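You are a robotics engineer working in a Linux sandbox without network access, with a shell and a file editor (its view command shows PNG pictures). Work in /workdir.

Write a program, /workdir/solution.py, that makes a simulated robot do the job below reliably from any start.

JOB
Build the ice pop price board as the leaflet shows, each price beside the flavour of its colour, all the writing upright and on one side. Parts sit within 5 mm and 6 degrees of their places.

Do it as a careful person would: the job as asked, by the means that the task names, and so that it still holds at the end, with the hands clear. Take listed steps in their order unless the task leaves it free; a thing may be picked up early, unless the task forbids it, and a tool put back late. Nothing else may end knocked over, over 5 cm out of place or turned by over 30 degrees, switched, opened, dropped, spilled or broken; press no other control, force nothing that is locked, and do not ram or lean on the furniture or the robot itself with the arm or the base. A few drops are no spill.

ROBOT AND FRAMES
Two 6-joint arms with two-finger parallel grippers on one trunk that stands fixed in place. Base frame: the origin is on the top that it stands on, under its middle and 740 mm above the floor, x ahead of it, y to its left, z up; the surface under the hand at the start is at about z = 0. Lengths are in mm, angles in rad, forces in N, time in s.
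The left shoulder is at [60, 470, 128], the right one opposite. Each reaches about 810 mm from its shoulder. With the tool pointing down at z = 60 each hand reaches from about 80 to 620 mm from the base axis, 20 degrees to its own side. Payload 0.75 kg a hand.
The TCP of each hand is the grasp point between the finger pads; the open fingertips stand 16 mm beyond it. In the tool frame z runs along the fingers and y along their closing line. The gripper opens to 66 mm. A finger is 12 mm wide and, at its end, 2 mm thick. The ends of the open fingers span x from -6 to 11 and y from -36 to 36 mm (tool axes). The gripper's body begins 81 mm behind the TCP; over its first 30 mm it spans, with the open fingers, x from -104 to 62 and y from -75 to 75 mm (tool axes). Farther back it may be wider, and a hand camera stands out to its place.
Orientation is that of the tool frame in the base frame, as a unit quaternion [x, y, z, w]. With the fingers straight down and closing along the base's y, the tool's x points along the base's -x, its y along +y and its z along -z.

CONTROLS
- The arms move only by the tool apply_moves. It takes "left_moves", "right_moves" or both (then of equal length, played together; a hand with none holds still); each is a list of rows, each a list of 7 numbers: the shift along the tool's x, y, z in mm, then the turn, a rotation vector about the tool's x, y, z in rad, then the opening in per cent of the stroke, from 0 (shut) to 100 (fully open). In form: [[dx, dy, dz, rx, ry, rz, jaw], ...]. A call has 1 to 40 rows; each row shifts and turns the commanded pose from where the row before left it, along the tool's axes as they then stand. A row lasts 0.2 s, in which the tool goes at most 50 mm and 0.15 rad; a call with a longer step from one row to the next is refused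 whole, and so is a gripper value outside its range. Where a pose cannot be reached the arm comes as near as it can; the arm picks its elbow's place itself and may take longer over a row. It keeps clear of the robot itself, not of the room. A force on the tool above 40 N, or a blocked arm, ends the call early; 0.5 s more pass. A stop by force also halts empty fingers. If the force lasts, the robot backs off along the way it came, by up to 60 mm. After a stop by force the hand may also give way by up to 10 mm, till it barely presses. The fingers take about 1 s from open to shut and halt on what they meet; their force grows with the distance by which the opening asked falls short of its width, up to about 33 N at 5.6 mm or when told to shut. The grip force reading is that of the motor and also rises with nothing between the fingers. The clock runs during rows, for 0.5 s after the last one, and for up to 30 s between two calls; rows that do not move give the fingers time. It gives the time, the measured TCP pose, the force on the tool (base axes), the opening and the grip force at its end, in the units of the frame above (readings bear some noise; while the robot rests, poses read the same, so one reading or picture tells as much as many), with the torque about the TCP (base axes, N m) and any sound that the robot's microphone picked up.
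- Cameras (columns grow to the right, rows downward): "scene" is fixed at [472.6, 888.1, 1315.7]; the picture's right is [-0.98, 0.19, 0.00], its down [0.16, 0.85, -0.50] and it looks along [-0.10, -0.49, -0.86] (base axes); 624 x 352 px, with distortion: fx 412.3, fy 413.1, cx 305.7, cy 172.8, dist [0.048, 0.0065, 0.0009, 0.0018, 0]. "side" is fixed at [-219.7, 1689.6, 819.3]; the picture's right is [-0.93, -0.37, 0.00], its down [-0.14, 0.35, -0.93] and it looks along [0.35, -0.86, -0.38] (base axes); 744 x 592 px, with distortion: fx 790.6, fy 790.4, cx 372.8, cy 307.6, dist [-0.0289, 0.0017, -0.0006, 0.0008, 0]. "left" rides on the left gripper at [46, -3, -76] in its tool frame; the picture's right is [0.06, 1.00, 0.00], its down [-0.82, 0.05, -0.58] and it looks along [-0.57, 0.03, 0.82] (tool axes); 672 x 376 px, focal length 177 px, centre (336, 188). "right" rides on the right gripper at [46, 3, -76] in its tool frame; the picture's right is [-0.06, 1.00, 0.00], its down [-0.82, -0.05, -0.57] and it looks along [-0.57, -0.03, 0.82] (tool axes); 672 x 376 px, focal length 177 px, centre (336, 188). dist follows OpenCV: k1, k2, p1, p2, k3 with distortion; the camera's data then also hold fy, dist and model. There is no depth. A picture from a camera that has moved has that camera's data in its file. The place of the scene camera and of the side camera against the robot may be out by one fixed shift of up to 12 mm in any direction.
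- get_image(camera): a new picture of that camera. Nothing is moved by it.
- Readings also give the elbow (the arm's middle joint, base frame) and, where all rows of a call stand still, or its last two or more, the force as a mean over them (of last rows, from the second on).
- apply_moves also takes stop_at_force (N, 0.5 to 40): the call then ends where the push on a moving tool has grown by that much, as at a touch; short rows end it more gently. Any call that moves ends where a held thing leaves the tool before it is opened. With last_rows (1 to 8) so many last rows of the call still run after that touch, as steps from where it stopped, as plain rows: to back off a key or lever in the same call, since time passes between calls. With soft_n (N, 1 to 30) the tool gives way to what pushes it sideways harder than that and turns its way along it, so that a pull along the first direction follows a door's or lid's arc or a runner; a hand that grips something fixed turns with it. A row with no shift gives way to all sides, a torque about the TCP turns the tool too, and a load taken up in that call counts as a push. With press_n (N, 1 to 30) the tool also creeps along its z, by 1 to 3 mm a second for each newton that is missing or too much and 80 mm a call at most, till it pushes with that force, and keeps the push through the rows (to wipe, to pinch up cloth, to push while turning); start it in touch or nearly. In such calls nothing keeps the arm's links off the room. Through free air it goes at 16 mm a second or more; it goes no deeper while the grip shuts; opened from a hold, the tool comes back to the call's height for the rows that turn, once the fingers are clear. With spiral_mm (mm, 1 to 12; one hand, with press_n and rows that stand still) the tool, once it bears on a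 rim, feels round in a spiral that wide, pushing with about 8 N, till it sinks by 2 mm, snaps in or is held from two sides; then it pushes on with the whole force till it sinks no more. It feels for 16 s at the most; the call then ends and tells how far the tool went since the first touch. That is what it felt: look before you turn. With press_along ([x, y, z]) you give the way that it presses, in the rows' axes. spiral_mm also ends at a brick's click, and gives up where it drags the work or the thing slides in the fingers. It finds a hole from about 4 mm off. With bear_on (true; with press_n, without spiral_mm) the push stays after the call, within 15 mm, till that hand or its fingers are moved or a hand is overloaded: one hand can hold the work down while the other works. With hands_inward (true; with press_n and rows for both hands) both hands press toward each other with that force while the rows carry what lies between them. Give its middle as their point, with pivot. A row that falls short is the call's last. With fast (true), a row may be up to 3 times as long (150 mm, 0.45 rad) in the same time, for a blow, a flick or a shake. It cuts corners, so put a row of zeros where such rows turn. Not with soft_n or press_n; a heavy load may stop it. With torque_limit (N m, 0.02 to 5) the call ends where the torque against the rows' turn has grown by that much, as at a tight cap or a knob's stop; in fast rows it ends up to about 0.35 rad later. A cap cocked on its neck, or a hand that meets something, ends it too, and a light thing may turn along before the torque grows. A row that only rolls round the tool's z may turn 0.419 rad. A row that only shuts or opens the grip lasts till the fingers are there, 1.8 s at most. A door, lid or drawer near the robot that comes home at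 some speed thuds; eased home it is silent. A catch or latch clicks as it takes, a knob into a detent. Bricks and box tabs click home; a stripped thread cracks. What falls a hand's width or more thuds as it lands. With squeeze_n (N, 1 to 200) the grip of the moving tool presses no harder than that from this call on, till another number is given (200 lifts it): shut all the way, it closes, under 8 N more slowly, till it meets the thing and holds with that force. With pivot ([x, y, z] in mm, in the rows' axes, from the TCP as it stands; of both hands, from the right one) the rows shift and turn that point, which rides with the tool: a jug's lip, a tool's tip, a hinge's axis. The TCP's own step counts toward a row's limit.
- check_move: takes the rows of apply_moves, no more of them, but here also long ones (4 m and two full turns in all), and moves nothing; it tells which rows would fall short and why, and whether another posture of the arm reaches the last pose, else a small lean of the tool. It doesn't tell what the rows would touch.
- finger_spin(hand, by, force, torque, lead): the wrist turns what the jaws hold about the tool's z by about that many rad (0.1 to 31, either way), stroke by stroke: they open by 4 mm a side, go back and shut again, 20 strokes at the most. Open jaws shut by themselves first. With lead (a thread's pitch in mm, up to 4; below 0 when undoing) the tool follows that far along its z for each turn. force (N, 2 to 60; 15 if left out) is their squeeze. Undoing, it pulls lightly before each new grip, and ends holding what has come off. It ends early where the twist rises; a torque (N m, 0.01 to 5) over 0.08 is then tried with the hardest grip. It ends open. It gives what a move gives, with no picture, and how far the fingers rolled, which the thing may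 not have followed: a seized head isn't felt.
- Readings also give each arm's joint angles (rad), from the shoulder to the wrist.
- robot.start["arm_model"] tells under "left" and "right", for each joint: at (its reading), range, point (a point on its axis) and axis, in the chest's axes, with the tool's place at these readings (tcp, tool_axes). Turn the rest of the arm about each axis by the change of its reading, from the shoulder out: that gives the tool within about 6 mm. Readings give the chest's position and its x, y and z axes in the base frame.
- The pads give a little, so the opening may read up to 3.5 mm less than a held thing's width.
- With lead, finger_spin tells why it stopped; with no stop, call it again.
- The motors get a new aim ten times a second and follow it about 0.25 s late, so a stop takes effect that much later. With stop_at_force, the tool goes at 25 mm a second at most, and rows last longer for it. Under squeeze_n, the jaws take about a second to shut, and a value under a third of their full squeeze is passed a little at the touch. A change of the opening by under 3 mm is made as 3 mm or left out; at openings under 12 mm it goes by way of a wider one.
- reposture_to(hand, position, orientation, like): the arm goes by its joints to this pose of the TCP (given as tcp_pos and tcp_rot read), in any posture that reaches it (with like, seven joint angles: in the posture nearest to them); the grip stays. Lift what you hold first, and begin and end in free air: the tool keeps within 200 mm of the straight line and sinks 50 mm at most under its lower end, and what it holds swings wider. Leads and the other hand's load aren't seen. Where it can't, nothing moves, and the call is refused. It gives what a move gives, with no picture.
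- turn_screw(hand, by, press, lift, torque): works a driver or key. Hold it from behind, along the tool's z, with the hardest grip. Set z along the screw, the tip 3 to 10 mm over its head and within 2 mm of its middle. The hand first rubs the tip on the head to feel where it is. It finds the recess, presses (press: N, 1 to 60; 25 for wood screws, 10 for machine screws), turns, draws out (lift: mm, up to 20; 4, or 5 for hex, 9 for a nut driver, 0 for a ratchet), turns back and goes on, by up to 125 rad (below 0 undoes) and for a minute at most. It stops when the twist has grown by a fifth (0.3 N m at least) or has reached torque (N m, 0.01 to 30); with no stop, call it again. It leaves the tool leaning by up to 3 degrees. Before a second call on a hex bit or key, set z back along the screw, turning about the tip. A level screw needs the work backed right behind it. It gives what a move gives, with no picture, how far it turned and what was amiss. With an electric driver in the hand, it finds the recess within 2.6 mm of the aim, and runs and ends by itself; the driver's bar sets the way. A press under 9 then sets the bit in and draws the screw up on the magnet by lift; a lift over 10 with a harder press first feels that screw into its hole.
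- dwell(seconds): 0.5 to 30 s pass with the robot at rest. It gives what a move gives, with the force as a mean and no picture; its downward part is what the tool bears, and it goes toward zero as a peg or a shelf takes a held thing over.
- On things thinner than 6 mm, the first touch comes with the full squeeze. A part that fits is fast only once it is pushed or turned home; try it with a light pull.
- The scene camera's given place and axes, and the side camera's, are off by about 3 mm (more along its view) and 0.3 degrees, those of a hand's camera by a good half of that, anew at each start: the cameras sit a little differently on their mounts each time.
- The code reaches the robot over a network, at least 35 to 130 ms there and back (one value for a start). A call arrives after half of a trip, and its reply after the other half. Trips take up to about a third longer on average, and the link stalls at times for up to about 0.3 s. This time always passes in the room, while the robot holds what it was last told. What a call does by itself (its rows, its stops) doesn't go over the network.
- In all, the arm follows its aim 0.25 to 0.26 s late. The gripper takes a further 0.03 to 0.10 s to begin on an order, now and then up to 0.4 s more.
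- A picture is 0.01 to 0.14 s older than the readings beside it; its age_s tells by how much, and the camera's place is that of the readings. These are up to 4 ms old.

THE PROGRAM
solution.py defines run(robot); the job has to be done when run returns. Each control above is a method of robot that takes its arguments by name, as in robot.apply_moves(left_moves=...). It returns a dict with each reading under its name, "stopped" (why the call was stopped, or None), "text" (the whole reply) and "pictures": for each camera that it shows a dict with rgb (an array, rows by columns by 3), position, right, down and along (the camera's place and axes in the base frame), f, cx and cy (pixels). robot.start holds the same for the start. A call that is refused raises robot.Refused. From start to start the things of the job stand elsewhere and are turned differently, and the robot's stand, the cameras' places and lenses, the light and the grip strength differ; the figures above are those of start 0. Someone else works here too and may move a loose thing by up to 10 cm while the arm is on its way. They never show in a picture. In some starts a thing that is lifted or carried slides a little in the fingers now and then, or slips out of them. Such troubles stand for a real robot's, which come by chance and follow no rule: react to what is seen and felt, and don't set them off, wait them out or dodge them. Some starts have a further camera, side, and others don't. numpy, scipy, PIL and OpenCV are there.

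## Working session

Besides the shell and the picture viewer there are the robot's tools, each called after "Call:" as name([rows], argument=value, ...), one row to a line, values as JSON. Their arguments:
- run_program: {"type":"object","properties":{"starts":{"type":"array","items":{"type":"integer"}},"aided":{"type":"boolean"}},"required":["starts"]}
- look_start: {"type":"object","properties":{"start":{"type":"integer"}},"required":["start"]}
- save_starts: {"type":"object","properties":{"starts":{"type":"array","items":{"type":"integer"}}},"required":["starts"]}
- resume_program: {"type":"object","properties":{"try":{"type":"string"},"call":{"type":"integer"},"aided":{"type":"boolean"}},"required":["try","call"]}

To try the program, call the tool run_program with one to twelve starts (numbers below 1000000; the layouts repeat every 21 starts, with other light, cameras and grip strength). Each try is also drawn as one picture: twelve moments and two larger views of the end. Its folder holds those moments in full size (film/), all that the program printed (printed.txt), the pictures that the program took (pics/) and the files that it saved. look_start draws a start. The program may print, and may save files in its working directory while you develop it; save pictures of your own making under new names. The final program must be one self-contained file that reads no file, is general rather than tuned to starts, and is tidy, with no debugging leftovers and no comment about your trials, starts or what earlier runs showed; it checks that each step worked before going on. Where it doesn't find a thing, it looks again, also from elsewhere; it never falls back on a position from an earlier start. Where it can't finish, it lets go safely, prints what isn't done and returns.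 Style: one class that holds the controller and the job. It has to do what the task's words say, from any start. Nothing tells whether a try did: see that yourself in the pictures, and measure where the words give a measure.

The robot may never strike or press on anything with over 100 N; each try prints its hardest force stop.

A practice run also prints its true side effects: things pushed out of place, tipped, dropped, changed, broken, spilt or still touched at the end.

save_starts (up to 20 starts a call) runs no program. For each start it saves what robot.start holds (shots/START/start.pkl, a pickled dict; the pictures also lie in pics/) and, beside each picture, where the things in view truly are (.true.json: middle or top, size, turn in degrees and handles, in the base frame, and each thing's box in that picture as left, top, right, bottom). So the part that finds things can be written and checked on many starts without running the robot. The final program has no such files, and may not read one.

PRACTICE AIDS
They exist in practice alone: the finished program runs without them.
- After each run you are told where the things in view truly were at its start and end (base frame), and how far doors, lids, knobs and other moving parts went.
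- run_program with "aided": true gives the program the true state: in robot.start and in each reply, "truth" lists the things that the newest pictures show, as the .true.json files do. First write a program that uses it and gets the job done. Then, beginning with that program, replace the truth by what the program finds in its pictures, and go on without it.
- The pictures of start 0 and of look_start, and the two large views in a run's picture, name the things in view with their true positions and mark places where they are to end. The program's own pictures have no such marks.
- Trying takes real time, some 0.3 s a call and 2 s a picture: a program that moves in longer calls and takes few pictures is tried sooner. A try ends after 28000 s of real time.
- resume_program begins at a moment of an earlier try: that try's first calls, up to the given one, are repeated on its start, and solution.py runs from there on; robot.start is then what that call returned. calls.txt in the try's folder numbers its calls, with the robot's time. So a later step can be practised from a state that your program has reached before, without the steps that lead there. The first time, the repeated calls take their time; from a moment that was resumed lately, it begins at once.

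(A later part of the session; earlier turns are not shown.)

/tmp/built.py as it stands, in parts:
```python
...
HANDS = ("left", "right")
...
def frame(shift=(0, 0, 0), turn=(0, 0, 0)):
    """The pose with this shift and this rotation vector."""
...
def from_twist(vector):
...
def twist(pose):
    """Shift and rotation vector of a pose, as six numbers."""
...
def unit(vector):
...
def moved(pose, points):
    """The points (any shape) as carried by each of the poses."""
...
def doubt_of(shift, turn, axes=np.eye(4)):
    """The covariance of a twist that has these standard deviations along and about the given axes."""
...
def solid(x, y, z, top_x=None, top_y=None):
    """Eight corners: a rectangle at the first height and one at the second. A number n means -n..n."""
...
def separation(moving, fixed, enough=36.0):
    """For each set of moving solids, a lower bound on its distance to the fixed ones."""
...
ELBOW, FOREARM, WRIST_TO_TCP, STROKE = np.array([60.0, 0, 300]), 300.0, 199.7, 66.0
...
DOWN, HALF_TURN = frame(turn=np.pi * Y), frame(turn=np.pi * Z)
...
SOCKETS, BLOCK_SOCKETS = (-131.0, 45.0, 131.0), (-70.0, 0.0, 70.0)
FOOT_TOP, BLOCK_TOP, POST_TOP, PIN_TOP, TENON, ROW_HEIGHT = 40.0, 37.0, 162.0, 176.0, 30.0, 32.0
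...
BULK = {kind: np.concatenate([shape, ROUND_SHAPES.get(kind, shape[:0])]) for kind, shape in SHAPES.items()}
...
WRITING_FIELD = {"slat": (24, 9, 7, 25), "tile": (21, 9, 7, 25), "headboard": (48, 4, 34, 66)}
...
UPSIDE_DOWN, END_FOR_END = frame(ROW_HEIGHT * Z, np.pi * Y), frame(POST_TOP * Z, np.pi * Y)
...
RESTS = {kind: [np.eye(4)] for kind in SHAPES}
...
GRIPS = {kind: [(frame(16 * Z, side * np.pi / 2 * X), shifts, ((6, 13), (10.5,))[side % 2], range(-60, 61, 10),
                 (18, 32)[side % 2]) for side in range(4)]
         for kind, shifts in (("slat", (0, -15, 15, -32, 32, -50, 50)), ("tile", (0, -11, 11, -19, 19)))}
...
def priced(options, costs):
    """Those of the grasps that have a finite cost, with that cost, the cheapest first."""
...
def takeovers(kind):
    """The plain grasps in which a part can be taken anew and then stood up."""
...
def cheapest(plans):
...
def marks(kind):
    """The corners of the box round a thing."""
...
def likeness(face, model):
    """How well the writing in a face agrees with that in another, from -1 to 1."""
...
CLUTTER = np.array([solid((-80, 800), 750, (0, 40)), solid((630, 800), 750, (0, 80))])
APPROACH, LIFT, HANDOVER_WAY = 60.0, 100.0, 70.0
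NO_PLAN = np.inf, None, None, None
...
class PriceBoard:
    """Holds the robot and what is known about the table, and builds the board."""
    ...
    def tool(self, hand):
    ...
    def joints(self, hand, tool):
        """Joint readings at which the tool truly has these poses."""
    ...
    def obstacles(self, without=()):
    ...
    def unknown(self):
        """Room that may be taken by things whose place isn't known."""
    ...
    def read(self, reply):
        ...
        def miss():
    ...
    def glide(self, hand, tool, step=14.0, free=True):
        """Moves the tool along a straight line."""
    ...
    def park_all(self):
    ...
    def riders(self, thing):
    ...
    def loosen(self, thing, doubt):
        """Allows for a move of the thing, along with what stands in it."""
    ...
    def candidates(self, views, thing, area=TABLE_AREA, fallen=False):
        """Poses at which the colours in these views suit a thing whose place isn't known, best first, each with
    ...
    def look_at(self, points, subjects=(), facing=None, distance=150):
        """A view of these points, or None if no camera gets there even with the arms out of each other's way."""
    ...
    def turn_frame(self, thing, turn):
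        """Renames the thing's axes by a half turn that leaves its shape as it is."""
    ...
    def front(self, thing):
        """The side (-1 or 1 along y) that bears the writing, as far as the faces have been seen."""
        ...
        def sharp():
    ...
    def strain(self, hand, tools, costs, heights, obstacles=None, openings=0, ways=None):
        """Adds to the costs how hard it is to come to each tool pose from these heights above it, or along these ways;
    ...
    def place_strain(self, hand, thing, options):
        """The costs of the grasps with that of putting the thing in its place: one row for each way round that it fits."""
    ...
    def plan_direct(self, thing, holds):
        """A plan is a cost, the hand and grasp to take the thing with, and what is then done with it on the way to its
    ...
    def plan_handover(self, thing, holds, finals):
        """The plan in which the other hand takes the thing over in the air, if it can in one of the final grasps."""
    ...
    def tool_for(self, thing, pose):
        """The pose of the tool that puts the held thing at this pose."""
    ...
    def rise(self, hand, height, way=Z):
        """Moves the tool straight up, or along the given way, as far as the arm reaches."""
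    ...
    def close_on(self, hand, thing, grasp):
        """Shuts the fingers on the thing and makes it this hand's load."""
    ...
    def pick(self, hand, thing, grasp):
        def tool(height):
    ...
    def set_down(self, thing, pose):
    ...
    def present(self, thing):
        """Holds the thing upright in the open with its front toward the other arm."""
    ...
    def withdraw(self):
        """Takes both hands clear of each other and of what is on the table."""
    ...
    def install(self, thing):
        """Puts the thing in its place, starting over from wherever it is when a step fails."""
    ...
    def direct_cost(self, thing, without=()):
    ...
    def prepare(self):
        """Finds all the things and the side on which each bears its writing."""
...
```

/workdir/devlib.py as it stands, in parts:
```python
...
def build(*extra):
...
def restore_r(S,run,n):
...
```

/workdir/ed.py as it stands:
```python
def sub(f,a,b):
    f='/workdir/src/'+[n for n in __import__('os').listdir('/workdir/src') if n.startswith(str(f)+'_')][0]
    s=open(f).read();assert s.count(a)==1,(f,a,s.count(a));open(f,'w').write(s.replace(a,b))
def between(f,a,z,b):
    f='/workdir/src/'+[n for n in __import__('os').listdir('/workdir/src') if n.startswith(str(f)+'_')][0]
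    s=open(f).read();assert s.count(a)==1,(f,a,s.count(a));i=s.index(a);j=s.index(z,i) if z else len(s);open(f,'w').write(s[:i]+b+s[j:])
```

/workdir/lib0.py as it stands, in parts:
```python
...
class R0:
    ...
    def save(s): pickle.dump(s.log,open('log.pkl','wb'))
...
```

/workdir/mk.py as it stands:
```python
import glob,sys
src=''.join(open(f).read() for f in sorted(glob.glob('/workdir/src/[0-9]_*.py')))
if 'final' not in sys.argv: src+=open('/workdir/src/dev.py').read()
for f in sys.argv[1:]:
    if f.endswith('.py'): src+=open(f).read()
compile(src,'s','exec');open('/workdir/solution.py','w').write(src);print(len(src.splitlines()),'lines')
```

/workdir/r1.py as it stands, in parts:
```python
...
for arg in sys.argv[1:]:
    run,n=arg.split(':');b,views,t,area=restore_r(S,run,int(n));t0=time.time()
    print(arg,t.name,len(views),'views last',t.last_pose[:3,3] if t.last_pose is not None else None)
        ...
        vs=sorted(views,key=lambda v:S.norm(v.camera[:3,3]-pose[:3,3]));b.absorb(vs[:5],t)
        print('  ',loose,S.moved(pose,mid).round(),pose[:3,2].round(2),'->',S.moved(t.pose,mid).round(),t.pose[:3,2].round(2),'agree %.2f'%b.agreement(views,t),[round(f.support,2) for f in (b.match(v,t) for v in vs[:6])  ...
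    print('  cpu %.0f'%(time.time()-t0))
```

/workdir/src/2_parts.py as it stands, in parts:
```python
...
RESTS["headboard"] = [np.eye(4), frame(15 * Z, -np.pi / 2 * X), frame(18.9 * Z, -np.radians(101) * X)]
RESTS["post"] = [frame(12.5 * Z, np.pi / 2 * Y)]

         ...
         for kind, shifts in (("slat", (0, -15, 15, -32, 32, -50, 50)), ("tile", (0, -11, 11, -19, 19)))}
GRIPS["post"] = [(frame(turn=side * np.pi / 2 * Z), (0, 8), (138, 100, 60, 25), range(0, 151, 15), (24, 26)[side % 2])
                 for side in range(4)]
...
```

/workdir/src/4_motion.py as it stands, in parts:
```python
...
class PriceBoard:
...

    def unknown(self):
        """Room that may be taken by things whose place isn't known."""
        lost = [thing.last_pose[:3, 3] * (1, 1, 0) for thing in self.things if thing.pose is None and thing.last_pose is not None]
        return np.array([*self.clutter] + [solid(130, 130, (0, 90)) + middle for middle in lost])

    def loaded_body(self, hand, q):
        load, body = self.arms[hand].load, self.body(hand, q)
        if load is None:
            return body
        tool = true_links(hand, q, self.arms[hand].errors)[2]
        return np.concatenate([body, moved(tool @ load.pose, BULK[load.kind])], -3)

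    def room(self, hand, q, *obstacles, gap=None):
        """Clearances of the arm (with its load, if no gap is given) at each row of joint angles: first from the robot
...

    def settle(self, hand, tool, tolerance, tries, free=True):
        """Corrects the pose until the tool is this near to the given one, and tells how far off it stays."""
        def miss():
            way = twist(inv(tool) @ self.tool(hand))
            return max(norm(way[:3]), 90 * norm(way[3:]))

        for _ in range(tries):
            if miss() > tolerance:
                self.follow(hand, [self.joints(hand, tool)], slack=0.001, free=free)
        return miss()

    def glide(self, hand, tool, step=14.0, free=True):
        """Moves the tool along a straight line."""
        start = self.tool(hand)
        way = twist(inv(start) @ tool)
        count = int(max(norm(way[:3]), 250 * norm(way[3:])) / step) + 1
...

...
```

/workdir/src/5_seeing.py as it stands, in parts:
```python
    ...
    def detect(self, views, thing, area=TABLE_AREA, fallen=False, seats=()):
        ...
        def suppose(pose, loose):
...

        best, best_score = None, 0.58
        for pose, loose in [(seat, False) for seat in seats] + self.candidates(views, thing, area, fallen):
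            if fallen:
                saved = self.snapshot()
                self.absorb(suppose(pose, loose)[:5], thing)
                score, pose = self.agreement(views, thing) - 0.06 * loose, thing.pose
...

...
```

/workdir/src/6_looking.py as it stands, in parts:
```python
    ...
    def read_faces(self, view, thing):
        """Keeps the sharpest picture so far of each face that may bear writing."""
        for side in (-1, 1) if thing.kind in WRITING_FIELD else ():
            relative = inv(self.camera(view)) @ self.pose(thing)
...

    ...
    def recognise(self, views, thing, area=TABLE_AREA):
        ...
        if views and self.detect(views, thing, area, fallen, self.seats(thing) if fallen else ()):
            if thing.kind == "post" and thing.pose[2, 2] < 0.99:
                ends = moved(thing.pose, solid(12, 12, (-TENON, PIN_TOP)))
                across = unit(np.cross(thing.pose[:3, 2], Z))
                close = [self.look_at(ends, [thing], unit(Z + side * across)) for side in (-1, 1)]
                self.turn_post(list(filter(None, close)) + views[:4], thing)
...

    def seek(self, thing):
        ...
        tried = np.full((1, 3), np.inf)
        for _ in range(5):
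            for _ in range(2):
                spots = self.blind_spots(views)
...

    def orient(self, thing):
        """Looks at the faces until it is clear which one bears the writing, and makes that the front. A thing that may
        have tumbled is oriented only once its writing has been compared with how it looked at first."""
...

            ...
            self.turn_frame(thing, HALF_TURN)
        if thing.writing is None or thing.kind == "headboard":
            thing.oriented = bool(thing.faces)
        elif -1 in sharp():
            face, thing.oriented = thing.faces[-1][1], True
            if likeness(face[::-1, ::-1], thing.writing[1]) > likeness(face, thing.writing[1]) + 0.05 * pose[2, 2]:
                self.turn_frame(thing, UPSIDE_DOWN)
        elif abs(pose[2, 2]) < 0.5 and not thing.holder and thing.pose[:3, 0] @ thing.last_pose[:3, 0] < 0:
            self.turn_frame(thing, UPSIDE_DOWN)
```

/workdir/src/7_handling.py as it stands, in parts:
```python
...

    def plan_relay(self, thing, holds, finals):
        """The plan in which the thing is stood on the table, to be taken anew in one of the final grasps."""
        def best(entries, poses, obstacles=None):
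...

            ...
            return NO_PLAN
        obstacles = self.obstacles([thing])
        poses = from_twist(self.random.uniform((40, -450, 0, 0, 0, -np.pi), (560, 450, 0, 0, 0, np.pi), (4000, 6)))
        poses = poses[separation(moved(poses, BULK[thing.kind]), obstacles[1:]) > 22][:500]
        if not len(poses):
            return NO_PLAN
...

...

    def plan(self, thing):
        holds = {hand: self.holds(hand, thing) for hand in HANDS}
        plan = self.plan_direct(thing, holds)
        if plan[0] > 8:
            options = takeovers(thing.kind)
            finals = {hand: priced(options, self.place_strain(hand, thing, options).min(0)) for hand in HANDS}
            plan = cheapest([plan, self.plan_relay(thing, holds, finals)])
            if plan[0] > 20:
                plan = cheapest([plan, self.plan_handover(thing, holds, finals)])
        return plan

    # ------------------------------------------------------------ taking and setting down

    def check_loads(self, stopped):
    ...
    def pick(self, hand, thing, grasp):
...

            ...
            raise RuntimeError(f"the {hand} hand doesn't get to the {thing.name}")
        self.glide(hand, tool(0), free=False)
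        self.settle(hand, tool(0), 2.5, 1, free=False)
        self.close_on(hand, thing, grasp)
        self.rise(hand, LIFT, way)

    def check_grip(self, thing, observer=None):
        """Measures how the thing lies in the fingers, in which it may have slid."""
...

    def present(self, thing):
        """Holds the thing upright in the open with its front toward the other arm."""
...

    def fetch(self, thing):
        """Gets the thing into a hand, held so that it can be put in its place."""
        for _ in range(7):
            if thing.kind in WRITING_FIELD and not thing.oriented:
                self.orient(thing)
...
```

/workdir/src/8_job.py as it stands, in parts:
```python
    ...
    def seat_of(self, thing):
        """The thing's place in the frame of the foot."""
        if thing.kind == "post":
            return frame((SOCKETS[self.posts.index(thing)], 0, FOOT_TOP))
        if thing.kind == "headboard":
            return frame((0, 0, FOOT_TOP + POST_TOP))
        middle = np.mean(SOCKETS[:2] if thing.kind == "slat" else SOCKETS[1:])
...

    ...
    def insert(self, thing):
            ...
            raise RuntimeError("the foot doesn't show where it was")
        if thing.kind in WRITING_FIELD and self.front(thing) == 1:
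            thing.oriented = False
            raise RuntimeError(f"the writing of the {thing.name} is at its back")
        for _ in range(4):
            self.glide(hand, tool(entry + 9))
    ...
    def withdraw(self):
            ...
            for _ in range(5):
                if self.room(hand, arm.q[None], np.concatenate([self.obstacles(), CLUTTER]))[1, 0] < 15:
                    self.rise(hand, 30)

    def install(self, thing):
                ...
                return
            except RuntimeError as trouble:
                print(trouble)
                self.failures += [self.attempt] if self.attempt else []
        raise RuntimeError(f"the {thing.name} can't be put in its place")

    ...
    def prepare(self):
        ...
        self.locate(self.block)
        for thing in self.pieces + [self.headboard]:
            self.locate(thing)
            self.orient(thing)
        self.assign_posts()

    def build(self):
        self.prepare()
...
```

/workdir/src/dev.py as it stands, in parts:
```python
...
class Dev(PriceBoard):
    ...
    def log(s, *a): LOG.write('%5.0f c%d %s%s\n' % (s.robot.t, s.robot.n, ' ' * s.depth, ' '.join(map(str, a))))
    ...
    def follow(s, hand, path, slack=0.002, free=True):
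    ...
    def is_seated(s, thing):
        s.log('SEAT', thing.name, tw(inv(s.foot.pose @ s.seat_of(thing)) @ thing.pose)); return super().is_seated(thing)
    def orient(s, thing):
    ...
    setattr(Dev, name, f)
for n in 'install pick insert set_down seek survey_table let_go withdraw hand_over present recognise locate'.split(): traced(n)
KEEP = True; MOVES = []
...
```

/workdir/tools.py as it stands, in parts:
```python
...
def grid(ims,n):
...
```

```bash
cd /workdir; export OMP_NUM_THREADS=1 OPENBLAS_NUM_THREADS=1; cat > r2.py <<'EOF'
import sys
from devlib import *
S=build();run,n=sys.argv[1].split(':');b,views,t,area=restore_r(S,run,int(n));b.candidates(views,t,area,True);ims=[]
for v in views[:int(sys.argv[2])]:
    m=(v.votes*np.array([255,120,160])).clip(0,255).astype(np.uint8)[...,[1,0,2]]
    ims+=[v.rgb,m]
save('g',cv2.resize(grid(ims,2),None,fx=.8,fy=.8,interpolation=cv2.INTER_AREA))
EOF
python r2.py 012_start2:119 4
```

```text
(no output)
```

View /workdir/v/g.png

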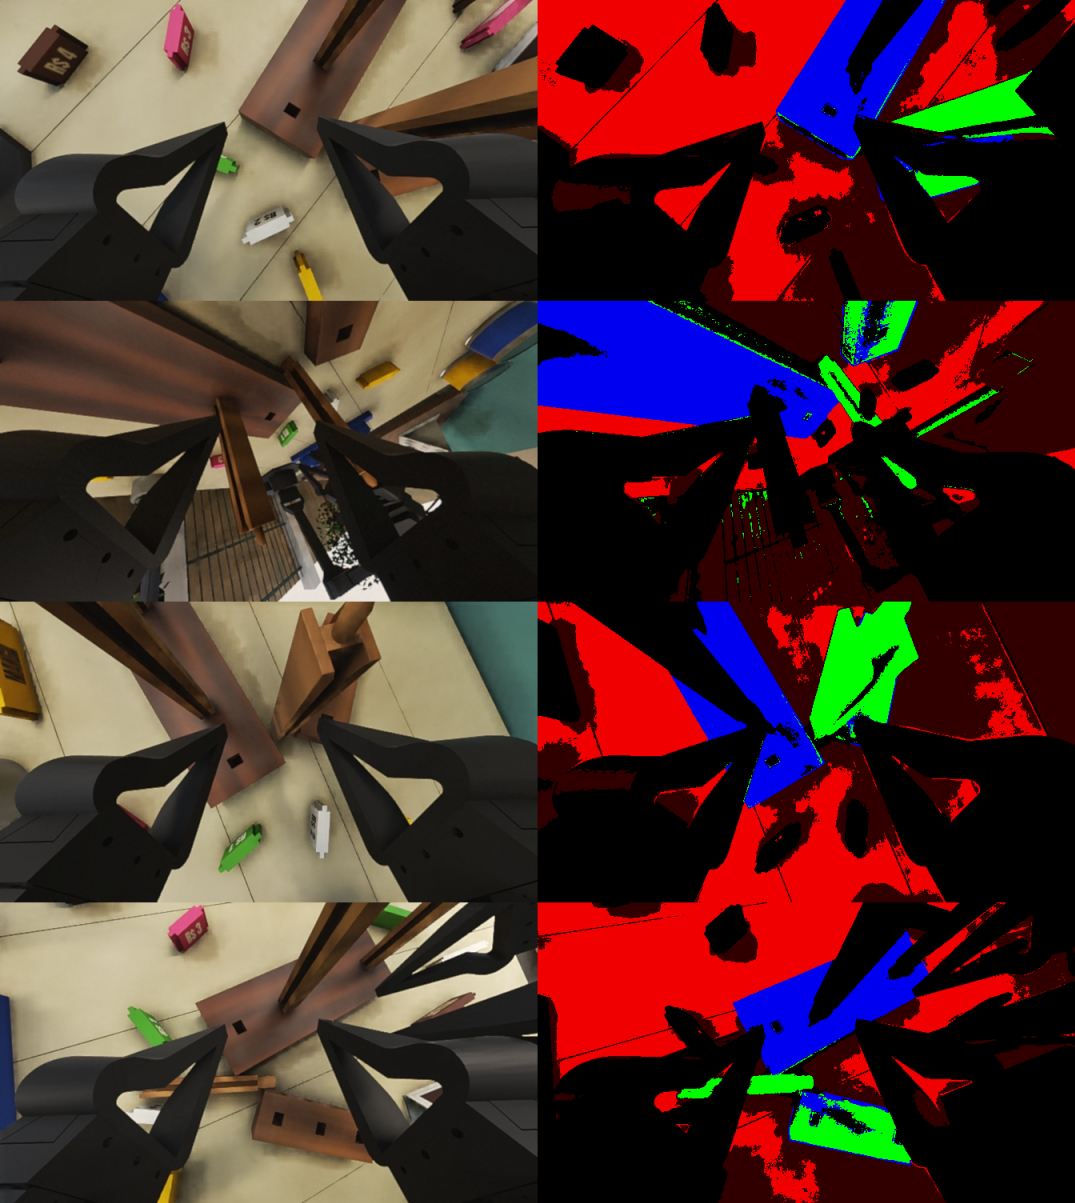

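```bash
cd /workdir; cp -r src src_012; cat > e4.py <<'EOF'
from ed import *
sub(2,'RESTS["post"] = [frame(12.5 * Z, np.pi / 2 * Y)]','RESTS["post"] = [frame(12.5 * Z, np.pi / 2 * Y), frame(TENON * Z)]')
sub(2,'(138, 100, 60, 25)','(138, 110, 65, 25)')
between(4,'    def unknown(self):','    def loaded_body','''    def unknown(self):
        """Room that may be taken by things whose place isn't known: each may have fallen and lie nearby, or have
        stayed on its feet."""
        rooms = list(self.clutter)
        for thing in self.things:
            if thing.pose is None and thing.last_pose is not None:
                corners = moved(thing.last_pose, marks(thing.kind))
                low, high = corners.min(0), corners.max(0)
                for margin, top in ((100, 90), (100 if thing.base else 50, FOOT_TOP + PIN_TOP)):
                    rooms.append(solid(*zip(low[:2] - margin, high[:2] + margin), (0, min(top, high[2] + 15))))
        return np.array(rooms)

''')
sub(5,'''        for pose, loose in [(seat, False) for seat in seats] + self.candidates(views, thing, area, fallen):
''','''        for pose, loose in [(seat, False) for seat in seats] + self.candidates(views, thing, area, fallen):
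            if self.riders(thing) and thing.last_pose is not None and pose[:3, 0] @ thing.last_pose[:3, 0] < 0:
                pose = pose @ HALF_TURN
''')
sub(5,'if self.riders(thing) and thing.last_pose','if thing.kind not in GRIPS and thing.last_pose')
sub(6,'''        for side in (-1, 1) if thing.kind in WRITING_FIELD else ():''','''        for side in (-1, 1) if thing.kind in WRITING_FIELD and not thing.holder and not thing.base else ():''')
between(6,'        if thing.writing is None or thing.kind == "headboard":',None,'''        if thing.writing is None or thing.kind == "headboard":
            thing.oriented = bool(thing.faces)
        elif -1 in sharp():
            sharpness, face = thing.faces[-1]
            upright, inverted = (likeness(face[::step, ::step], thing.writing[1]) for step in (1, -1))
            thing.oriented = sharpness > 0.8 or (abs(upright - inverted) > 0.12 and max(upright, inverted) > 0.5)
            if inverted > upright + 0.05 * pose[2, 2]:
                self.turn_frame(thing, UPSIDE_DOWN)
        elif abs(pose[2, 2]) < 0.5 and thing.pose[:3, 0] @ thing.last_pose[:3, 0] < 0:
            self.turn_frame(thing, UPSIDE_DOWN)
''')
EOF
python e4.py; export OMP_NUM_THREADS=1 OPENBLAS_NUM_THREADS=1; sed -i 's/t0=time.time()$/t0=time.time();views=views[:int(__import__("os").environ.get("NV",99))]/; s/round(f.support,2)/round(float(f.support),2)/' r1.py; NV=3 python r1.py 012_start2:115; python r1.py 012_start13:166 012_start13:170; python r2.py 012_start13:170 4
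```

```text
012_start2:115 post 2 3 views last [364.75 -90.51  98.92]
   False [421. -75.  96.] [0. 0. 1.] -> [425. -78.  96.] [-0.  0.  1.] agree 0.47 [0.58, 1.0, 0.37]
   True [ 404. -240.  196.] [-0.09 -1.    0.03] -> [ 404. -240.  196.] [-0.09 -1.    0.03] agree 0.00 [0.0, 0.0]
   False [419. -83.  96.] [0. 0. 1.] -> [419. -83.  96.] [0. 0. 1.] agree 0.55 [0.61, 0.54]
   False [424. -77.  96.] [0. 0. 1.] -> [422. -76.  96.] [0. 0. 1.] agree 0.64 [0.66, 1.0, 0.69]
   True [ 395. -299.  192.] [0.15 0.99 0.03] -> [ 395. -299.  192.] [0.15 0.99 0.03] agree 0.00 []
  cpu 4
012_start13:166 post 3 4 views last [453.63  36.86  59.59]
   False [487. -48.  96.] [0. 0. 1.] -> [483. -51.  96.] [0. 0. 1.] agree 0.37 [0.34, 0.15, 0.7]
   True [ 628. -194.  134.] [ 0.55 -0.82 -0.16] -> [ 628. -194.  134.] [ 0.55 -0.82 -0.16] agree 0.00 []
   True [ 579. -122.  151.] [ 0.56 -0.81 -0.18] -> [ 579. -122.  151.] [ 0.56 -0.81 -0.18] agree 0.19 [0.37, 0.11]
   False [488. -55.  96.] [0. 0. 1.] -> [500. -52.  96.] [-0. -0.  1.] agree 0.47 [0.17, 0.45, 0.23, 0.88]
   True [ 543. -198.  141.] [-0.34  0.92  0.21] -> [ 543. -198.  141.] [-0.34  0.92  0.21] agree 0.13 [0.17]
  cpu 4
012_start13:170 post 3 8 views last [453.63  36.86  59.59]
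   False [ 466. -137.   96.] [0. 0. 1.] -> [ 456. -136.   96.] [-0. -0.  1.] agree 0.55 [0.62]
   True [ 668. -251.  120.] [ 0.57 -0.8  -0.2 ] -> [ 668. -251.  120.] [ 0.57 -0.8  -0.2 ] agree 0.00 [0.0]
   True [ 466. -132.  112.] [0.05 0.12 0.99] -> [ 457. -133.  122.] [-0.06  0.13  0.99] agree 0.54 [0.72, 0.11]
   True [ 606. -238.  170.] [-0.48  0.87  0.13] -> [ 606. -238.  170.] [-0.48  0.87  0.13] agree 0.12 [0.0, 0.37]
   True [ 642. -218.  129.] [ 0.57 -0.8  -0.17] -> [ 642. -218.  129.] [ 0.57 -0.8  -0.17] agree 0.00 [0.0]
  cpu 6
```

View /workdir/v/g.png

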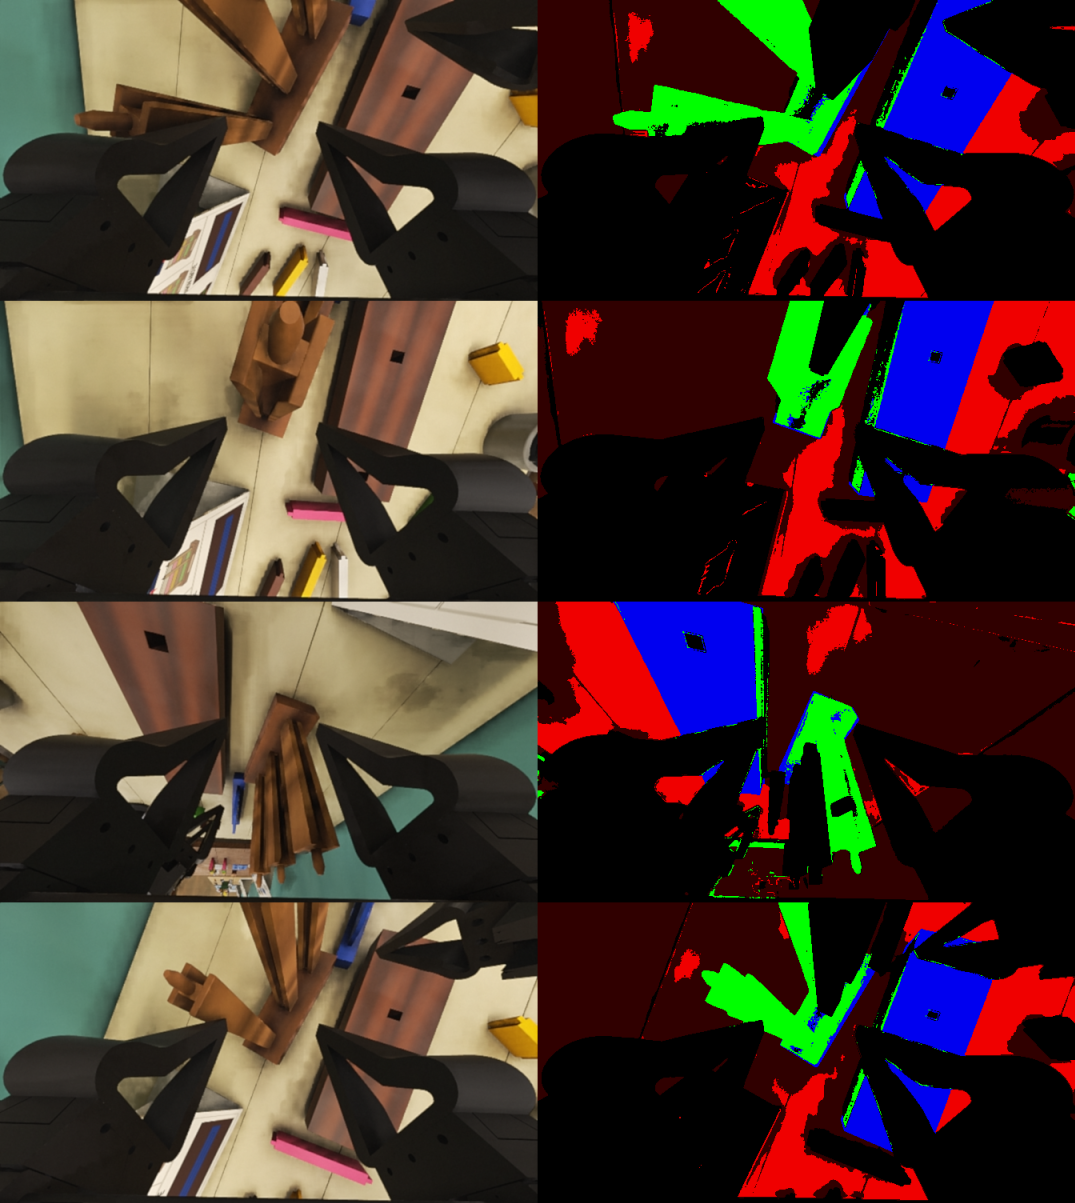

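```bash
cd /workdir; cat > e5.py <<'EOF'
from ed import *
sub(6,'''            if thing.kind == "post" and thing.pose[2, 2] < 0.99:
                ends = moved(thing.pose, solid(12, 12, (-TENON, PIN_TOP)))
                across = unit(np.cross(thing.pose[:3, 2], Z))
''','''            if thing.kind == "post":
                ends = moved(thing.pose, solid(12, 12, (-TENON, PIN_TOP)))
                across = unit(np.cross(thing.pose[:3, 2] + 0.2 * X, Z))
''')
sub(7,'''    def plan_relay(self, thing, holds, finals):
''','''    def free_spots(self, thing, rest):
        """Poses in which the thing rests in this way on a free part of the table, with room to look at writing that
        hasn't been read."""
        shape = BULK[thing.kind]
        if not self.is_oriented(thing):
            shape = np.concatenate([shape, [solid(10, (-70, 0), (0, ROW_HEIGHT))]])
        poses = from_twist(self.random.uniform((40, -450, 0, 0, 0, -np.pi), (560, 450, 0, 0, 0, np.pi), (4000, 6))) @ rest
        return poses[separation(moved(poses, shape), self.obstacles([thing])[1:]) > 22][:500]

    def plan_relay(self, thing, holds, finals):
''')
sub(7,'''        obstacles = self.obstacles([thing])
        poses = from_twist(self.random.uniform((40, -450, 0, 0, 0, -np.pi), (560, 450, 0, 0, 0, np.pi), (4000, 6)))
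        poses = poses[separation(moved(poses, BULK[thing.kind]), obstacles[1:]) > 22][:500]
''','''        obstacles, poses = self.obstacles([thing]), self.free_spots(thing, np.eye(4))
''')
between(7,'    def plan(self, thing):','    # ------------------------------------------------------------ taking and setting down','''    def plan(self, thing):
        """The best plan for the thing. One whose writing is in doubt is first stood on the table to be looked at."""
        holds, oriented = {hand: self.holds(hand, thing) for hand in HANDS}, self.is_oriented(thing)
        plan = self.plan_direct(thing, holds) if oriented else NO_PLAN
        if plan[0] > 8:
            options = takeovers(thing.kind)
            finals = {hand: priced(options, self.place_strain(hand, thing, options).min(0)) for hand in HANDS}
            plan = cheapest([plan, self.plan_relay(thing, holds, finals)])
            if plan[0] > (20 if oriented else 99):
                plan = cheapest([plan, self.plan_handover(thing, holds, finals)])
        return plan

''')
sub(7,'''        self.glide(hand, tool(0), free=False)
        self.settle(hand, tool(0), 2.5, 1, free=False)
        self.close_on(hand, thing, grasp)
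''','''        self.glide(hand, tool(0), free=False)
        if self.settle(hand, tool(0), 9, 0) > 9 or self.settle(hand, tool(0), 2.5, 1, free=False) > 9:
            thing.misses += 1
            raise RuntimeError(f"something keeps the {hand} hand off the {thing.name}")
        self.close_on(hand, thing, grasp)
''')
sub(7,'self.settle(hand, tool(0), 9, 0) > 9','self.miss(hand, tool(0)) > 12')
between(4,'    def settle(self, hand','    def glide(','''    def miss(self, hand, tool):
        """About how far the fingers are from where they would be at this pose of the tool."""
        way = twist(inv(tool) @ self.tool(hand))
        return max(norm(way[:3]), 90 * norm(way[3:]))

    def settle(self, hand, tool, tolerance, tries, free=True):
        """Corrects the pose until the tool is this near to the given one, and tells how far off it stays."""
        for _ in range(tries):
            if self.miss(hand, tool) > tolerance:
                self.follow(hand, [self.joints(hand, tool)], slack=0.001, free=free)
        return self.miss(hand, tool)

''')
between(7,'    def present(self, thing):',None,'''    def put_aside(self, thing):
        """Sets the held thing down on a free part of the table, in any way in which it rests."""
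        poses = np.concatenate([self.free_spots(thing, rest) for rest in RESTS[thing.kind]])
        costs = self.strain(thing.holder, self.tool_for(thing, poses), 0, (0, 30, APPROACH), self.obstacles(), STROKE)
        if not np.isfinite(costs).any():
            raise RuntimeError(f"there is no room to set the {thing.name} down")
        self.set_down(thing, poses[costs.argmin()])

    def fetch(self, thing):
        """Gets the thing into a hand, held so that it can be put in its place."""
        for _ in range(7):
            if not self.is_oriented(thing) and not thing.holder:
                self.orient(thing)
            cost, hand, grasp, detour = self.plan(thing)
            if np.isinf(cost):
                break
            if not thing.holder:
                self.pick(hand, thing, grasp)
            if not detour:
                return
            detour()
        raise RuntimeError(f"no grasp takes the {thing.name} to its place")
''')
sub(6,'''    def orient(self, thing):
''','''    def is_oriented(self, thing):
        return thing.oriented or thing.kind not in WRITING_FIELD

    def orient(self, thing):
''')
sub(8,'''        if thing.kind in WRITING_FIELD and self.front(thing) == 1:
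            thing.oriented = False
            raise RuntimeError(f"the writing of the {thing.name} is at its back")
''','')
sub(8,'''np.concatenate([self.obstacles(), CLUTTER]))[1, 0] < 15:
                    self.rise(hand, 30)''','''np.concatenate([self.obstacles(), self.unknown()]))[1, 0] < 15:
                    self.rise(hand, 30)''')
sub(8,'            for _ in range(5):\n                if self.room','            for _ in range(7):\n                if self.room')
between(8,'    def build(self):',None,'''    def assemble(self):
        self.prepare()
        for _ in self.posts:
            waiting = [post for post in self.posts if post.base is not self.foot]
            self.install(min(waiting, key=lambda post: 0 if post.pose is None else self.direct_cost(post)))
        for thing in self.pieces + [self.headboard]:
            self.install(thing)

    def inspect(self):
        """Measures the whole board once more from its front."""
        parts = self.riders(self.foot)
        for thing in parts:
            self.loosen(thing, doubt_of(1, 0.01))
        for x in SOCKETS[::2]:
            self.look_at(moved(self.foot.pose, x / 2 * X + solid(70, 0, (FOOT_TOP, FOOT_TOP + POST_TOP + 40))), parts,
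                         -self.foot.pose[:3, 1], 190)

    def clear_hands(self):
        """Sets down what the hands still hold and takes them away from the board."""
        self.withdraw()
        for arm in self.arms.values():
            if arm.load:
                self.put_aside(arm.load)
        self.park_all()

    def build(self):
        for step in (lambda: (self.assemble(), self.inspect()), self.clear_hands, self.clear_hands):
            try:
                step()
            except (RuntimeError, self.robot.Refused) as trouble:
                print(trouble)
        undone = [thing.name for thing in self.posts + self.pieces + [self.headboard] if not self.is_seated(thing)]
        print("Not in place: " + ", ".join(undone) if undone else "The price board is built.")


def run(robot):
    PriceBoard(robot).build()
''')
sub(8,'''        for thing in self.pieces + [self.headboard]:
            self.install(thing)

    def inspect''','''        for thing in self.pieces + [self.headboard]:
            self.install(thing)
        self.inspect()

    def inspect''')
sub(8,'(lambda: (self.assemble(), self.inspect()), self.clear_hands','(self.assemble, self.clear_hands')
sub(8,'''            except RuntimeError as trouble:
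                print(trouble)
                self.failures''','''            except (RuntimeError, self.robot.Refused) as trouble:
                print(trouble)
                self.failures''')
s=open('src/dev.py').read().replace('hand_over present recognise','hand_over put_aside inspect recognise').replace("        s.log('SEAT', thing.name,","        thing.pose is None or s.log('SEAT', thing.name,");open('src/dev.py','w').write(s)
EOF
python e5.py; python mk.py; cat mock.py | head -40; cat p1.py
```

```text
1895 lines
"""Kinematic stand-in for the robot: no pictures, dead band in the joints."""
import pickle, numpy as np
class Mock:
    class Refused(Exception): pass
    def __init__(s, S, start=0):
        s.S=S; s.start=pickle.load(open(f'/workdir/shots/{start}/start.pkl','rb'));s.t=0;s.calls=0
        s.q={h:np.delete(s.start[h+'_joint angles'],2)*S.JOINT_SIGNS[h] for h in S.HANDS};s.cmd={h:S.link_poses(h,s.q[h])[2] for h in S.HANDS};s.gap={h:66. for h in S.HANDS}
    def reply(s):
        r=dict(stopped=None,time=s.t,heard=None)
        for h in s.q:
            r[h+'_joint angles']=np.insert(s.q[h]*s.S.JOINT_SIGNS[h],2,0);r[h+'_tcp_pos']=s.S.link_poses(h,s.q[h])[2][:3,3];r[h+'_finger_gap']=s.gap[h]
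        return r
    def reposture_to(s,**k): return s.reply()
    def apply_moves(s,**k):
        S=s.S;s.calls+=1
        for h in S.HANDS:
            for row in k.get(h+'_moves',[]):
                assert np.linalg.norm(row[:3])<=50 and np.linalg.norm(row[3:6])<=.15,row
                s.cmd[h]=s.cmd[h]@S.from_twist(np.array(row[:6]));a=S.joint_angles(h,s.cmd[h]);d=np.array([6,9,8,7,2,7])/1000
                s.q[h]=np.clip(s.q[h],a-d,a+d);s.t+=.2;s.gap[h]=row[6]*.66
        s.t+=.6
        return s.reply()
    def get_image(s,camera): s.t+=.15;return dict(pictures={camera:s.start['pictures'][camera]})
# planning on the true layouts
from devlib import *
from mock import Mock
import sys,time
S=build()
def world(st):
    b=S.PriceBoard(Mock(S,st));b.clutter=S.CLUTTER;T=true_things(S,st);posts=[P for k,c,P in T if k=='post']
    posts.sort(key=lambda P:-P[1,3])
    for t in b.things:
        c=[P for k,c,P in T if k==t.kind and (k not in('slat','tile') or c==t.colour)]
        if t.kind=='post':t.pose=posts[b.posts.index(t)]
        elif c:t.pose=c[0]
    if b.block.pose is None:b.block.pose=S.raised(posts[1],-37)
    return b
if __name__=='__main__':
  for st in map(int,sys.argv[1:]):
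    b=world(st);b.assign_posts();out=[];t0=time.time()
    W=b.posts+[p for r in zip(b.slats,b.tiles) for p in r]+[b.headboard]
    while W:
        ps=[t for t in W if t.kind=='post'];t=min(ps,key=b.direct_cost) if ps else W[0];W=[o for o in W if o is not t]
        c,h,g,d=b.plan(t);s='%s%.0f'%((h or '-')[0],c)
        if t.kind=='post' and h:s+='(%s%.0f)'%('yx'[int(g.width>25)],np.degrees(np.arccos(-g.tool[2,2])))
        if d:s+='/'+d.func.__name__[0]
        out.append(s);t.pose=b.foot.pose@b.seat_of(t);t.base=b.foot
    print(st,'%.0fs'%(time.time()-t0),*out)
```

Call:
run_program(starts=[23,24,25,27,28,29])

```text
start 23: the program ran to its end; ended at 909 s after 508 calls; force stops 0; side effects: none; picture: runs/013_start23/film.png
truly, at the start (base frame, mm): price board foot middle [328.0, 35.0, 20.0], turned -82.0 degrees; grooved post middle [551.0, 51.0, 110.0], turned -119.0 degrees; grooved post middle [517.0, -10.0, 110.0], turned -119.0 degrees; grooved post middle [484.0, -71.0, 110.0], turned -119.0 degrees; coconut slat middle [340.0, 442.0, 16.0], turned -87.0 degrees; white price tile middle [424.0, -238.0, 16.0], turned -118.0 degrees; strawberry slat middle [526.0, 290.0, 16.0], turned -97.0 degrees; pink price tile middle [158.0, -113.0, 16.0], turned 122.0 degrees; mango slat middle [87.0, 165.0, 16.0], turned 87.0 degrees; yellow price tile middle [524.0, -264.0, 16.0], turned -28.0 degrees; chocolate slat middle [447.0, 333.0, 16.0], turned -82.0 degrees; brown price tile middle [57.0, -241.0, 16.0], turned 97.0 degrees; lime slat middle [217.0, 306.0, 16.0], turned -116.0 degrees; green price tile middle [305.0, -215.0, 16.0], turned -162.0 degrees; headboard middle [338.0, -422.0, 39.0], turned -11.0 degrees; post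 block middle [517.0, -10.0, 19.0], turned -119.0 degrees
truly, at the end (base frame, mm): price board foot middle [328.0, 35.0, 20.0], turned -82.0 degrees; grooved post middle [308.0, 164.0, 113.0], turned -82.0 degrees; grooved post middle [348.0, -95.0, 113.0], turned -81.0 degrees; grooved post middle [335.0, -10.0, 113.0], turned -82.0 degrees; coconut slat middle [321.0, 78.0, 184.0], turned -82.0 degrees; white price tile middle [341.0, -52.0, 184.0], turned -81.0 degrees; strawberry slat middle [321.0, 78.0, 152.0], turned -81.0 degrees; pink price tile middle [340.0, -52.0, 152.0], turned -81.0 degrees; mango slat middle [322.0, 78.0, 120.0], turned -81.0 degrees; yellow price tile middle [341.0, -53.0, 120.0], turned -81.0 degrees; chocolate slat middle [321.0, 77.0, 88.0], turned -81.0 degrees; brown price tile middle [342.0, -53.0, 88.0], turned -81.0 degrees; lime slat middle [321.0, 77.0, 56.0], turned -81.0 degrees; green price tile middle [341.0, -53.0, 56.0], turned -81.0 degrees; headboard middle [328.0, 35.0, 241.0], turned -81.0 degrees
The price board is built.

start 24: the program ran to its end; ended at 1044 s after 583 calls; force stops 0; side effects: none; picture: runs/013_start24/film.png
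truly, at the start (base frame, mm): price board foot middle [337.0, -34.0, 20.0], turned 82.0 degrees; grooved post middle [489.0, -36.0, 110.0], turned -91.0 degrees; grooved post middle [488.0, -106.0, 110.0], turned -91.0 degrees; grooved post middle [486.0, -176.0, 110.0], turned -91.0 degrees; coconut slat middle [327.0, 267.0, 16.0], turned -69.0 degrees; white price tile middle [101.0, -248.0, 16.0], turned 5.0 degrees; strawberry slat middle [483.0, 141.0, 16.0], turned -95.0 degrees; pink price tile middle [190.0, -52.0, 16.0], turned 61.0 degrees; mango slat middle [161.0, 62.0, 16.0], turned 39.0 degrees; yellow price tile middle [67.0, -82.0, 16.0], turned -30.0 degrees; chocolate slat middle [410.0, 277.0, 16.0], turned -95.0 degrees; brown price tile middle [236.0, -338.0, 16.0], turned -116.0 degrees; lime slat middle [145.0, 261.0, 16.0], turned -135.0 degrees; green price tile middle [423.0, -276.0, 16.0], turned 63.0 degrees; headboard middle [632.0, -315.0, 39.0], turned 156.0 degrees; post block middle [488.0, -106.0, 19.0], turned -91.0 degrees
truly, at the end (base frame, mm): price board foot middle [337.0, -34.0, 20.0], turned 82.0 degrees; grooved post middle [355.0, 96.0, 113.0], turned -98.0 degrees; grooved post middle [343.0, 11.0, 113.0], turned -98.0 degrees; grooved post middle [319.0, -164.0, 113.0], turned -98.0 degrees; coconut slat middle [330.0, -76.0, 184.0], turned 82.0 degrees; white price tile middle [349.0, 54.0, 184.0], turned 83.0 degrees; strawberry slat middle [332.0, -76.0, 152.0], turned 82.0 degrees; pink price tile middle [349.0, 53.0, 152.0], turned 82.0 degrees; mango slat middle [331.0, -77.0, 120.0], turned 82.0 degrees; yellow price tile middle [349.0, 54.0, 120.0], turned 82.0 degrees; chocolate slat middle [331.0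, -78.0, 88.0], turned 82.0 degrees; brown price tile middle [348.0, 55.0, 88.0], turned -98.0 degrees; lime slat middle [332.0, -77.0, 56.0], turned 82.0 degrees; green price tile middle [349.0, 54.0, 56.0], turned 82.0 degrees; headboard middle [337.0, -34.0, 241.0], turned 82.0 degrees
The price board is built.

start 25: the program ran to its end; ended at 1083 s after 604 calls; force stops 0; side effects: none; picture: runs/013_start25/film.png
truly, at the start (base frame, mm): price board foot middle [297.0, 47.0, 20.0], turned -105.0 degrees; grooved post middle [488.0, 96.0, 110.0], turned -90.0 degrees; grooved post middle [488.0, 26.0, 110.0], turned -90.0 degrees; grooved post middle [488.0, -44.0, 110.0], turned -90.0 degrees; coconut slat middle [342.0, 348.0, 16.0], turned -80.0 degrees; white price tile middle [264.0, -242.0, 16.0], turned -13.0 degrees; strawberry slat middle [549.0, 256.0, 16.0], turned 98.0 degrees; pink price tile middle [72.0, -154.0, 16.0], turned -94.0 degrees; mango slat middle [142.0, 269.0, 16.0], turned -3.0 degrees; yellow price tile middle [597.0, -83.0, 16.0], turned 86.0 degrees; chocolate slat middle [442.0, 382.0, 16.0], turned -87.0 degrees; brown price tile middle [184.0, -361.0, 16.0], turned 87.0 degrees; lime slat middle [262.0, 376.0, 16.0], turned -89.0 degrees; green price tile middle [145.0, 123.0, 16.0], turned -102.0 degrees; headboard middle [554.0, -305.0, 39.0], turned 60.0 degrees; post block middle [488.0, 26.0, 19.0], turned -90.0 degrees
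truly, at the end (base frame, mm): price board foot middle [297.0, 47.0, 20.0], turned -105.0 degrees; grooved post middle [286.0, 3.0, 113.0], turned -104.0 degrees; grooved post middle [330.0, 174.0, 113.0], turned -104.0 degrees; grooved post middle [264.0, -80.0, 113.0], turned -105.0 degrees; coconut slat middle [307.0, 88.0, 184.0], turned -104.0 degrees; white price tile middle [274.0, -39.0, 184.0], turned -105.0 degrees; strawberry slat middle [307.0, 89.0, 152.0], turned -104.0 degrees; pink price tile middle [275.0, -39.0, 152.0], turned -105.0 degrees; mango slat middle [307.0, 88.0, 120.0], turned -104.0 degrees; yellow price tile middle [274.0, -39.0, 120.0], turned -105.0 degrees; chocolate slat middle [307.0, 88.0, 88.0], turned -104.0 degrees; brown price tile middle [275.0, -38.0, 88.0], turned -104.0 degrees; lime slat middle [308.0, 90.0, 56.0], turned -104.0 degrees; green price tile middle [274.0, -39.0, 56.0], turned -105.0 degrees; headboard middle [297.0, 47.0, 241.0], turned -105.0 degrees
something keeps the right hand off the brown tile
The price board is built.

start 27: the program ran to its end; ended at 963 s after 525 calls; force stops 0; side effects: none; picture: runs/013_start27/film.png
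truly, at the start (base frame, mm): price board foot middle [334.0, -64.0, 20.0], turned -90.0 degrees; grooved post middle [508.0, 20.0, 110.0], turned -75.0 degrees; grooved post middle [526.0, -48.0, 110.0], turned -75.0 degrees; grooved post middle [544.0, -115.0, 110.0], turned -75.0 degrees; coconut slat middle [520.0, 388.0, 16.0], turned 79.0 degrees; white price tile middle [345.0, -539.0, 16.0], turned 122.0 degrees; strawberry slat middle [500.0, 195.0, 16.0], turned 134.0 degrees; pink price tile middle [538.0, -305.0, 16.0], turned 55.0 degrees; mango slat middle [235.0, 364.0, 16.0], turned 80.0 degrees; yellow price tile middle [455.0, -261.0, 16.0], turned -100.0 degrees; chocolate slat middle [384.0, 373.0, 16.0], turned -61.0 degrees; brown price tile middle [138.0, -343.0, 16.0], turned 22.0 degrees; lime slat middle [136.0, 55.0, 16.0], turned -3.0 degrees; green price tile middle [218.0, -252.0, 16.0], turned -17.0 degrees; headboard middle [398.0, -421.0, 39.0], turned -6.0 degrees; post block middle [526.0, -48.0, 19.0], turned -75.0 degrees
truly, at the end (base frame, mm): price board foot middle [334.0, -64.0, 20.0], turned -90.0 degrees; grooved post middle [334.0, 67.0, 113.0], turned -90.0 degrees; grooved post middle [333.0, -196.0, 113.0], turned -90.0 degrees; grooved post middle [334.0, -109.0, 113.0], turned -90.0 degrees; coconut slat middle [333.0, -22.0, 184.0], turned -90.0 degrees; white price tile middle [334.0, -153.0, 184.0], turned -90.0 degrees; strawberry slat middle [334.0, -22.0, 152.0], turned -90.0 degrees; pink price tile middle [334.0, -153.0, 152.0], turned -90.0 degrees; mango slat middle [334.0, -21.0, 120.0], turned -90.0 degrees; yellow price tile middle [333.0, -153.0, 120.0], turned -90.0 degrees; chocolate slat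 middle [333.0, -21.0, 88.0], turned 90.0 degrees; brown price tile middle [334.0, -153.0, 88.0], turned -90.0 degrees; lime slat middle [334.0, -21.0, 56.0], turned -90.0 degrees; green price tile middle [334.0, -153.0, 56.0], turned -90.0 degrees; headboard middle [334.0, -65.0, 241.0], turned -90.0 degrees
The price board is built.

start 28: the program ran to its end; ended at 1083 s after 572 calls; force stops 0; side effects: none; picture: runs/013_start28/film.png
truly, at the start (base frame, mm): price board foot middle [264.0, -2.0, 20.0], turned 96.0 degrees; grooved post middle [525.0, 33.0, 110.0], turned -113.0 degrees; grooved post middle [498.0, -31.0, 110.0], turned -113.0 degrees; grooved post middle [472.0, -96.0, 110.0], turned -113.0 degrees; coconut slat middle [334.0, 393.0, 16.0], turned -90.0 degrees; white price tile middle [385.0, -122.0, 16.0], turned -94.0 degrees; strawberry slat middle [474.0, 377.0, 16.0], turned -98.0 degrees; pink price tile middle [56.0, -175.0, 16.0], turned 86.0 degrees; mango slat middle [59.0, 142.0, 16.0], turned -41.0 degrees; yellow price tile middle [381.0, -23.0, 16.0], turned 95.0 degrees; chocolate slat middle [400.0, 364.0, 16.0], turned -111.0 degrees; brown price tile middle [71.0, -67.0, 16.0], turned 75.0 degrees; lime slat middle [263.0, 367.0, 16.0], turned -101.0 degrees; green price tile middle [576.0, -203.0, 16.0], turned 82.0 degrees; headboard middle [393.0, -355.0, 39.0], turned -8.0 degrees; post block middle [498.0, -31.0, 19.0], turned -113.0 degrees
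truly, at the end (base frame, mm): price board foot middle [264.0, -2.0, 20.0], turned 96.0 degrees; grooved post middle [251.0, 128.0, 113.0], turned -84.0 degrees; grooved post middle [259.0, 42.0, 113.0], turned -84.0 degrees; grooved post middle [277.0, -133.0, 113.0], turned -84.0 degrees; coconut slat middle [268.0, -46.0, 184.0], turned 96.0 degrees; white price tile middle [255.0, 84.0, 184.0], turned 96.0 degrees; strawberry slat middle [268.0, -46.0, 152.0], turned 96.0 degrees; pink price tile middle [255.0, 84.0, 152.0], turned 96.0 degrees; mango slat middle [268.0, -46.0, 120.0], turned 96.0 degrees; yellow price tile middle [255.0, 84.0, 120.0], turned 96.0 degrees; chocolate slat middle [268.0, -46.0, 88.0], turned 96.0 degrees; brown price tile middle [255.0, 85.0, 88.0], turned 96.0 degrees; lime slat middle [269.0, -45.0, 56.0], turned 96.0 degrees; green price tile middle [255.0, 86.0, 56.0], turned 96.0 degrees; headboard middle [263.0, -3.0, 241.0], turned 96.0 degrees
The price board is built.

start 29: the program ran to its end; ended at 925 s after 523 calls; force stops 0; side effects: none; picture: runs/013_start29/film.png
truly, at the start (base frame, mm): price board foot middle [281.0, -55.0, 20.0], turned -95.0 degrees; grooved post middle [512.0, 47.0, 110.0], turned -96.0 degrees; grooved post middle [505.0, -23.0, 110.0], turned -96.0 degrees; grooved post middle [498.0, -93.0, 110.0], turned -96.0 degrees; coconut slat middle [301.0, 190.0, 16.0], turned -170.0 degrees; white price tile middle [148.0, -232.0, 16.0], turned -64.0 degrees; strawberry slat middle [450.0, 379.0, 16.0], turned -179.0 degrees; pink price tile middle [91.0, 1.0, 16.0], turned 114.0 degrees; mango slat middle [240.0, 387.0, 16.0], turned 3.0 degrees; yellow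 price tile middle [493.0, -463.0, 16.0], turned -4.0 degrees; chocolate slat middle [471.0, 190.0, 16.0], turned -101.0 degrees; brown price tile middle [256.0, -441.0, 16.0], turned 168.0 degrees; lime slat middle [105.0, 128.0, 16.0], turned -50.0 degrees; green price tile middle [402.0, -308.0, 16.0], turned -70.0 degrees; headboard middle [670.0, -132.0, 39.0], turned -53.0 degrees; post block middle [505.0, -23.0, 19.0], turned -96.0 degrees
truly, at the end (base frame, mm): price board foot middle [281.0, -55.0, 20.0], turned -95.0 degrees; grooved post middle [292.0, 76.0, 113.0], turned -95.0 degrees; grooved post middle [271.0, -185.0, 113.0], turned -94.0 degrees; grooved post middle [278.0, -99.0, 113.0], turned -94.0 degrees; coconut slat middle [284.0, -12.0, 184.0], turned -95.0 degrees; white price tile middle [275.0, -142.0, 184.0], turned -95.0 degrees; strawberry slat middle [284.0, -11.0, 152.0], turned -95.0 degrees; pink price tile middle [274.0, -143.0, 152.0], turned -94.0 degrees; mango slat middle [284.0, -11.0, 120.0], turned -95.0 degrees; yellow price tile middle [274.0, -142.0, 120.0], turned -95.0 degrees; chocolate slat middle [284.0, -12.0, 88.0], turned -95.0 degrees; brown price tile middle [274.0, -142.0, 88.0], turned -95.0 degrees; lime slat middle [285.0, -12.0, 56.0], turned -95.0 degrees; green price tile middle [274.0, -143.0, 56.0], turned -95.0 degrees; headboard middle [281.0, -55.0, 241.0], turned -95.0 degrees
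The price board is built.
```

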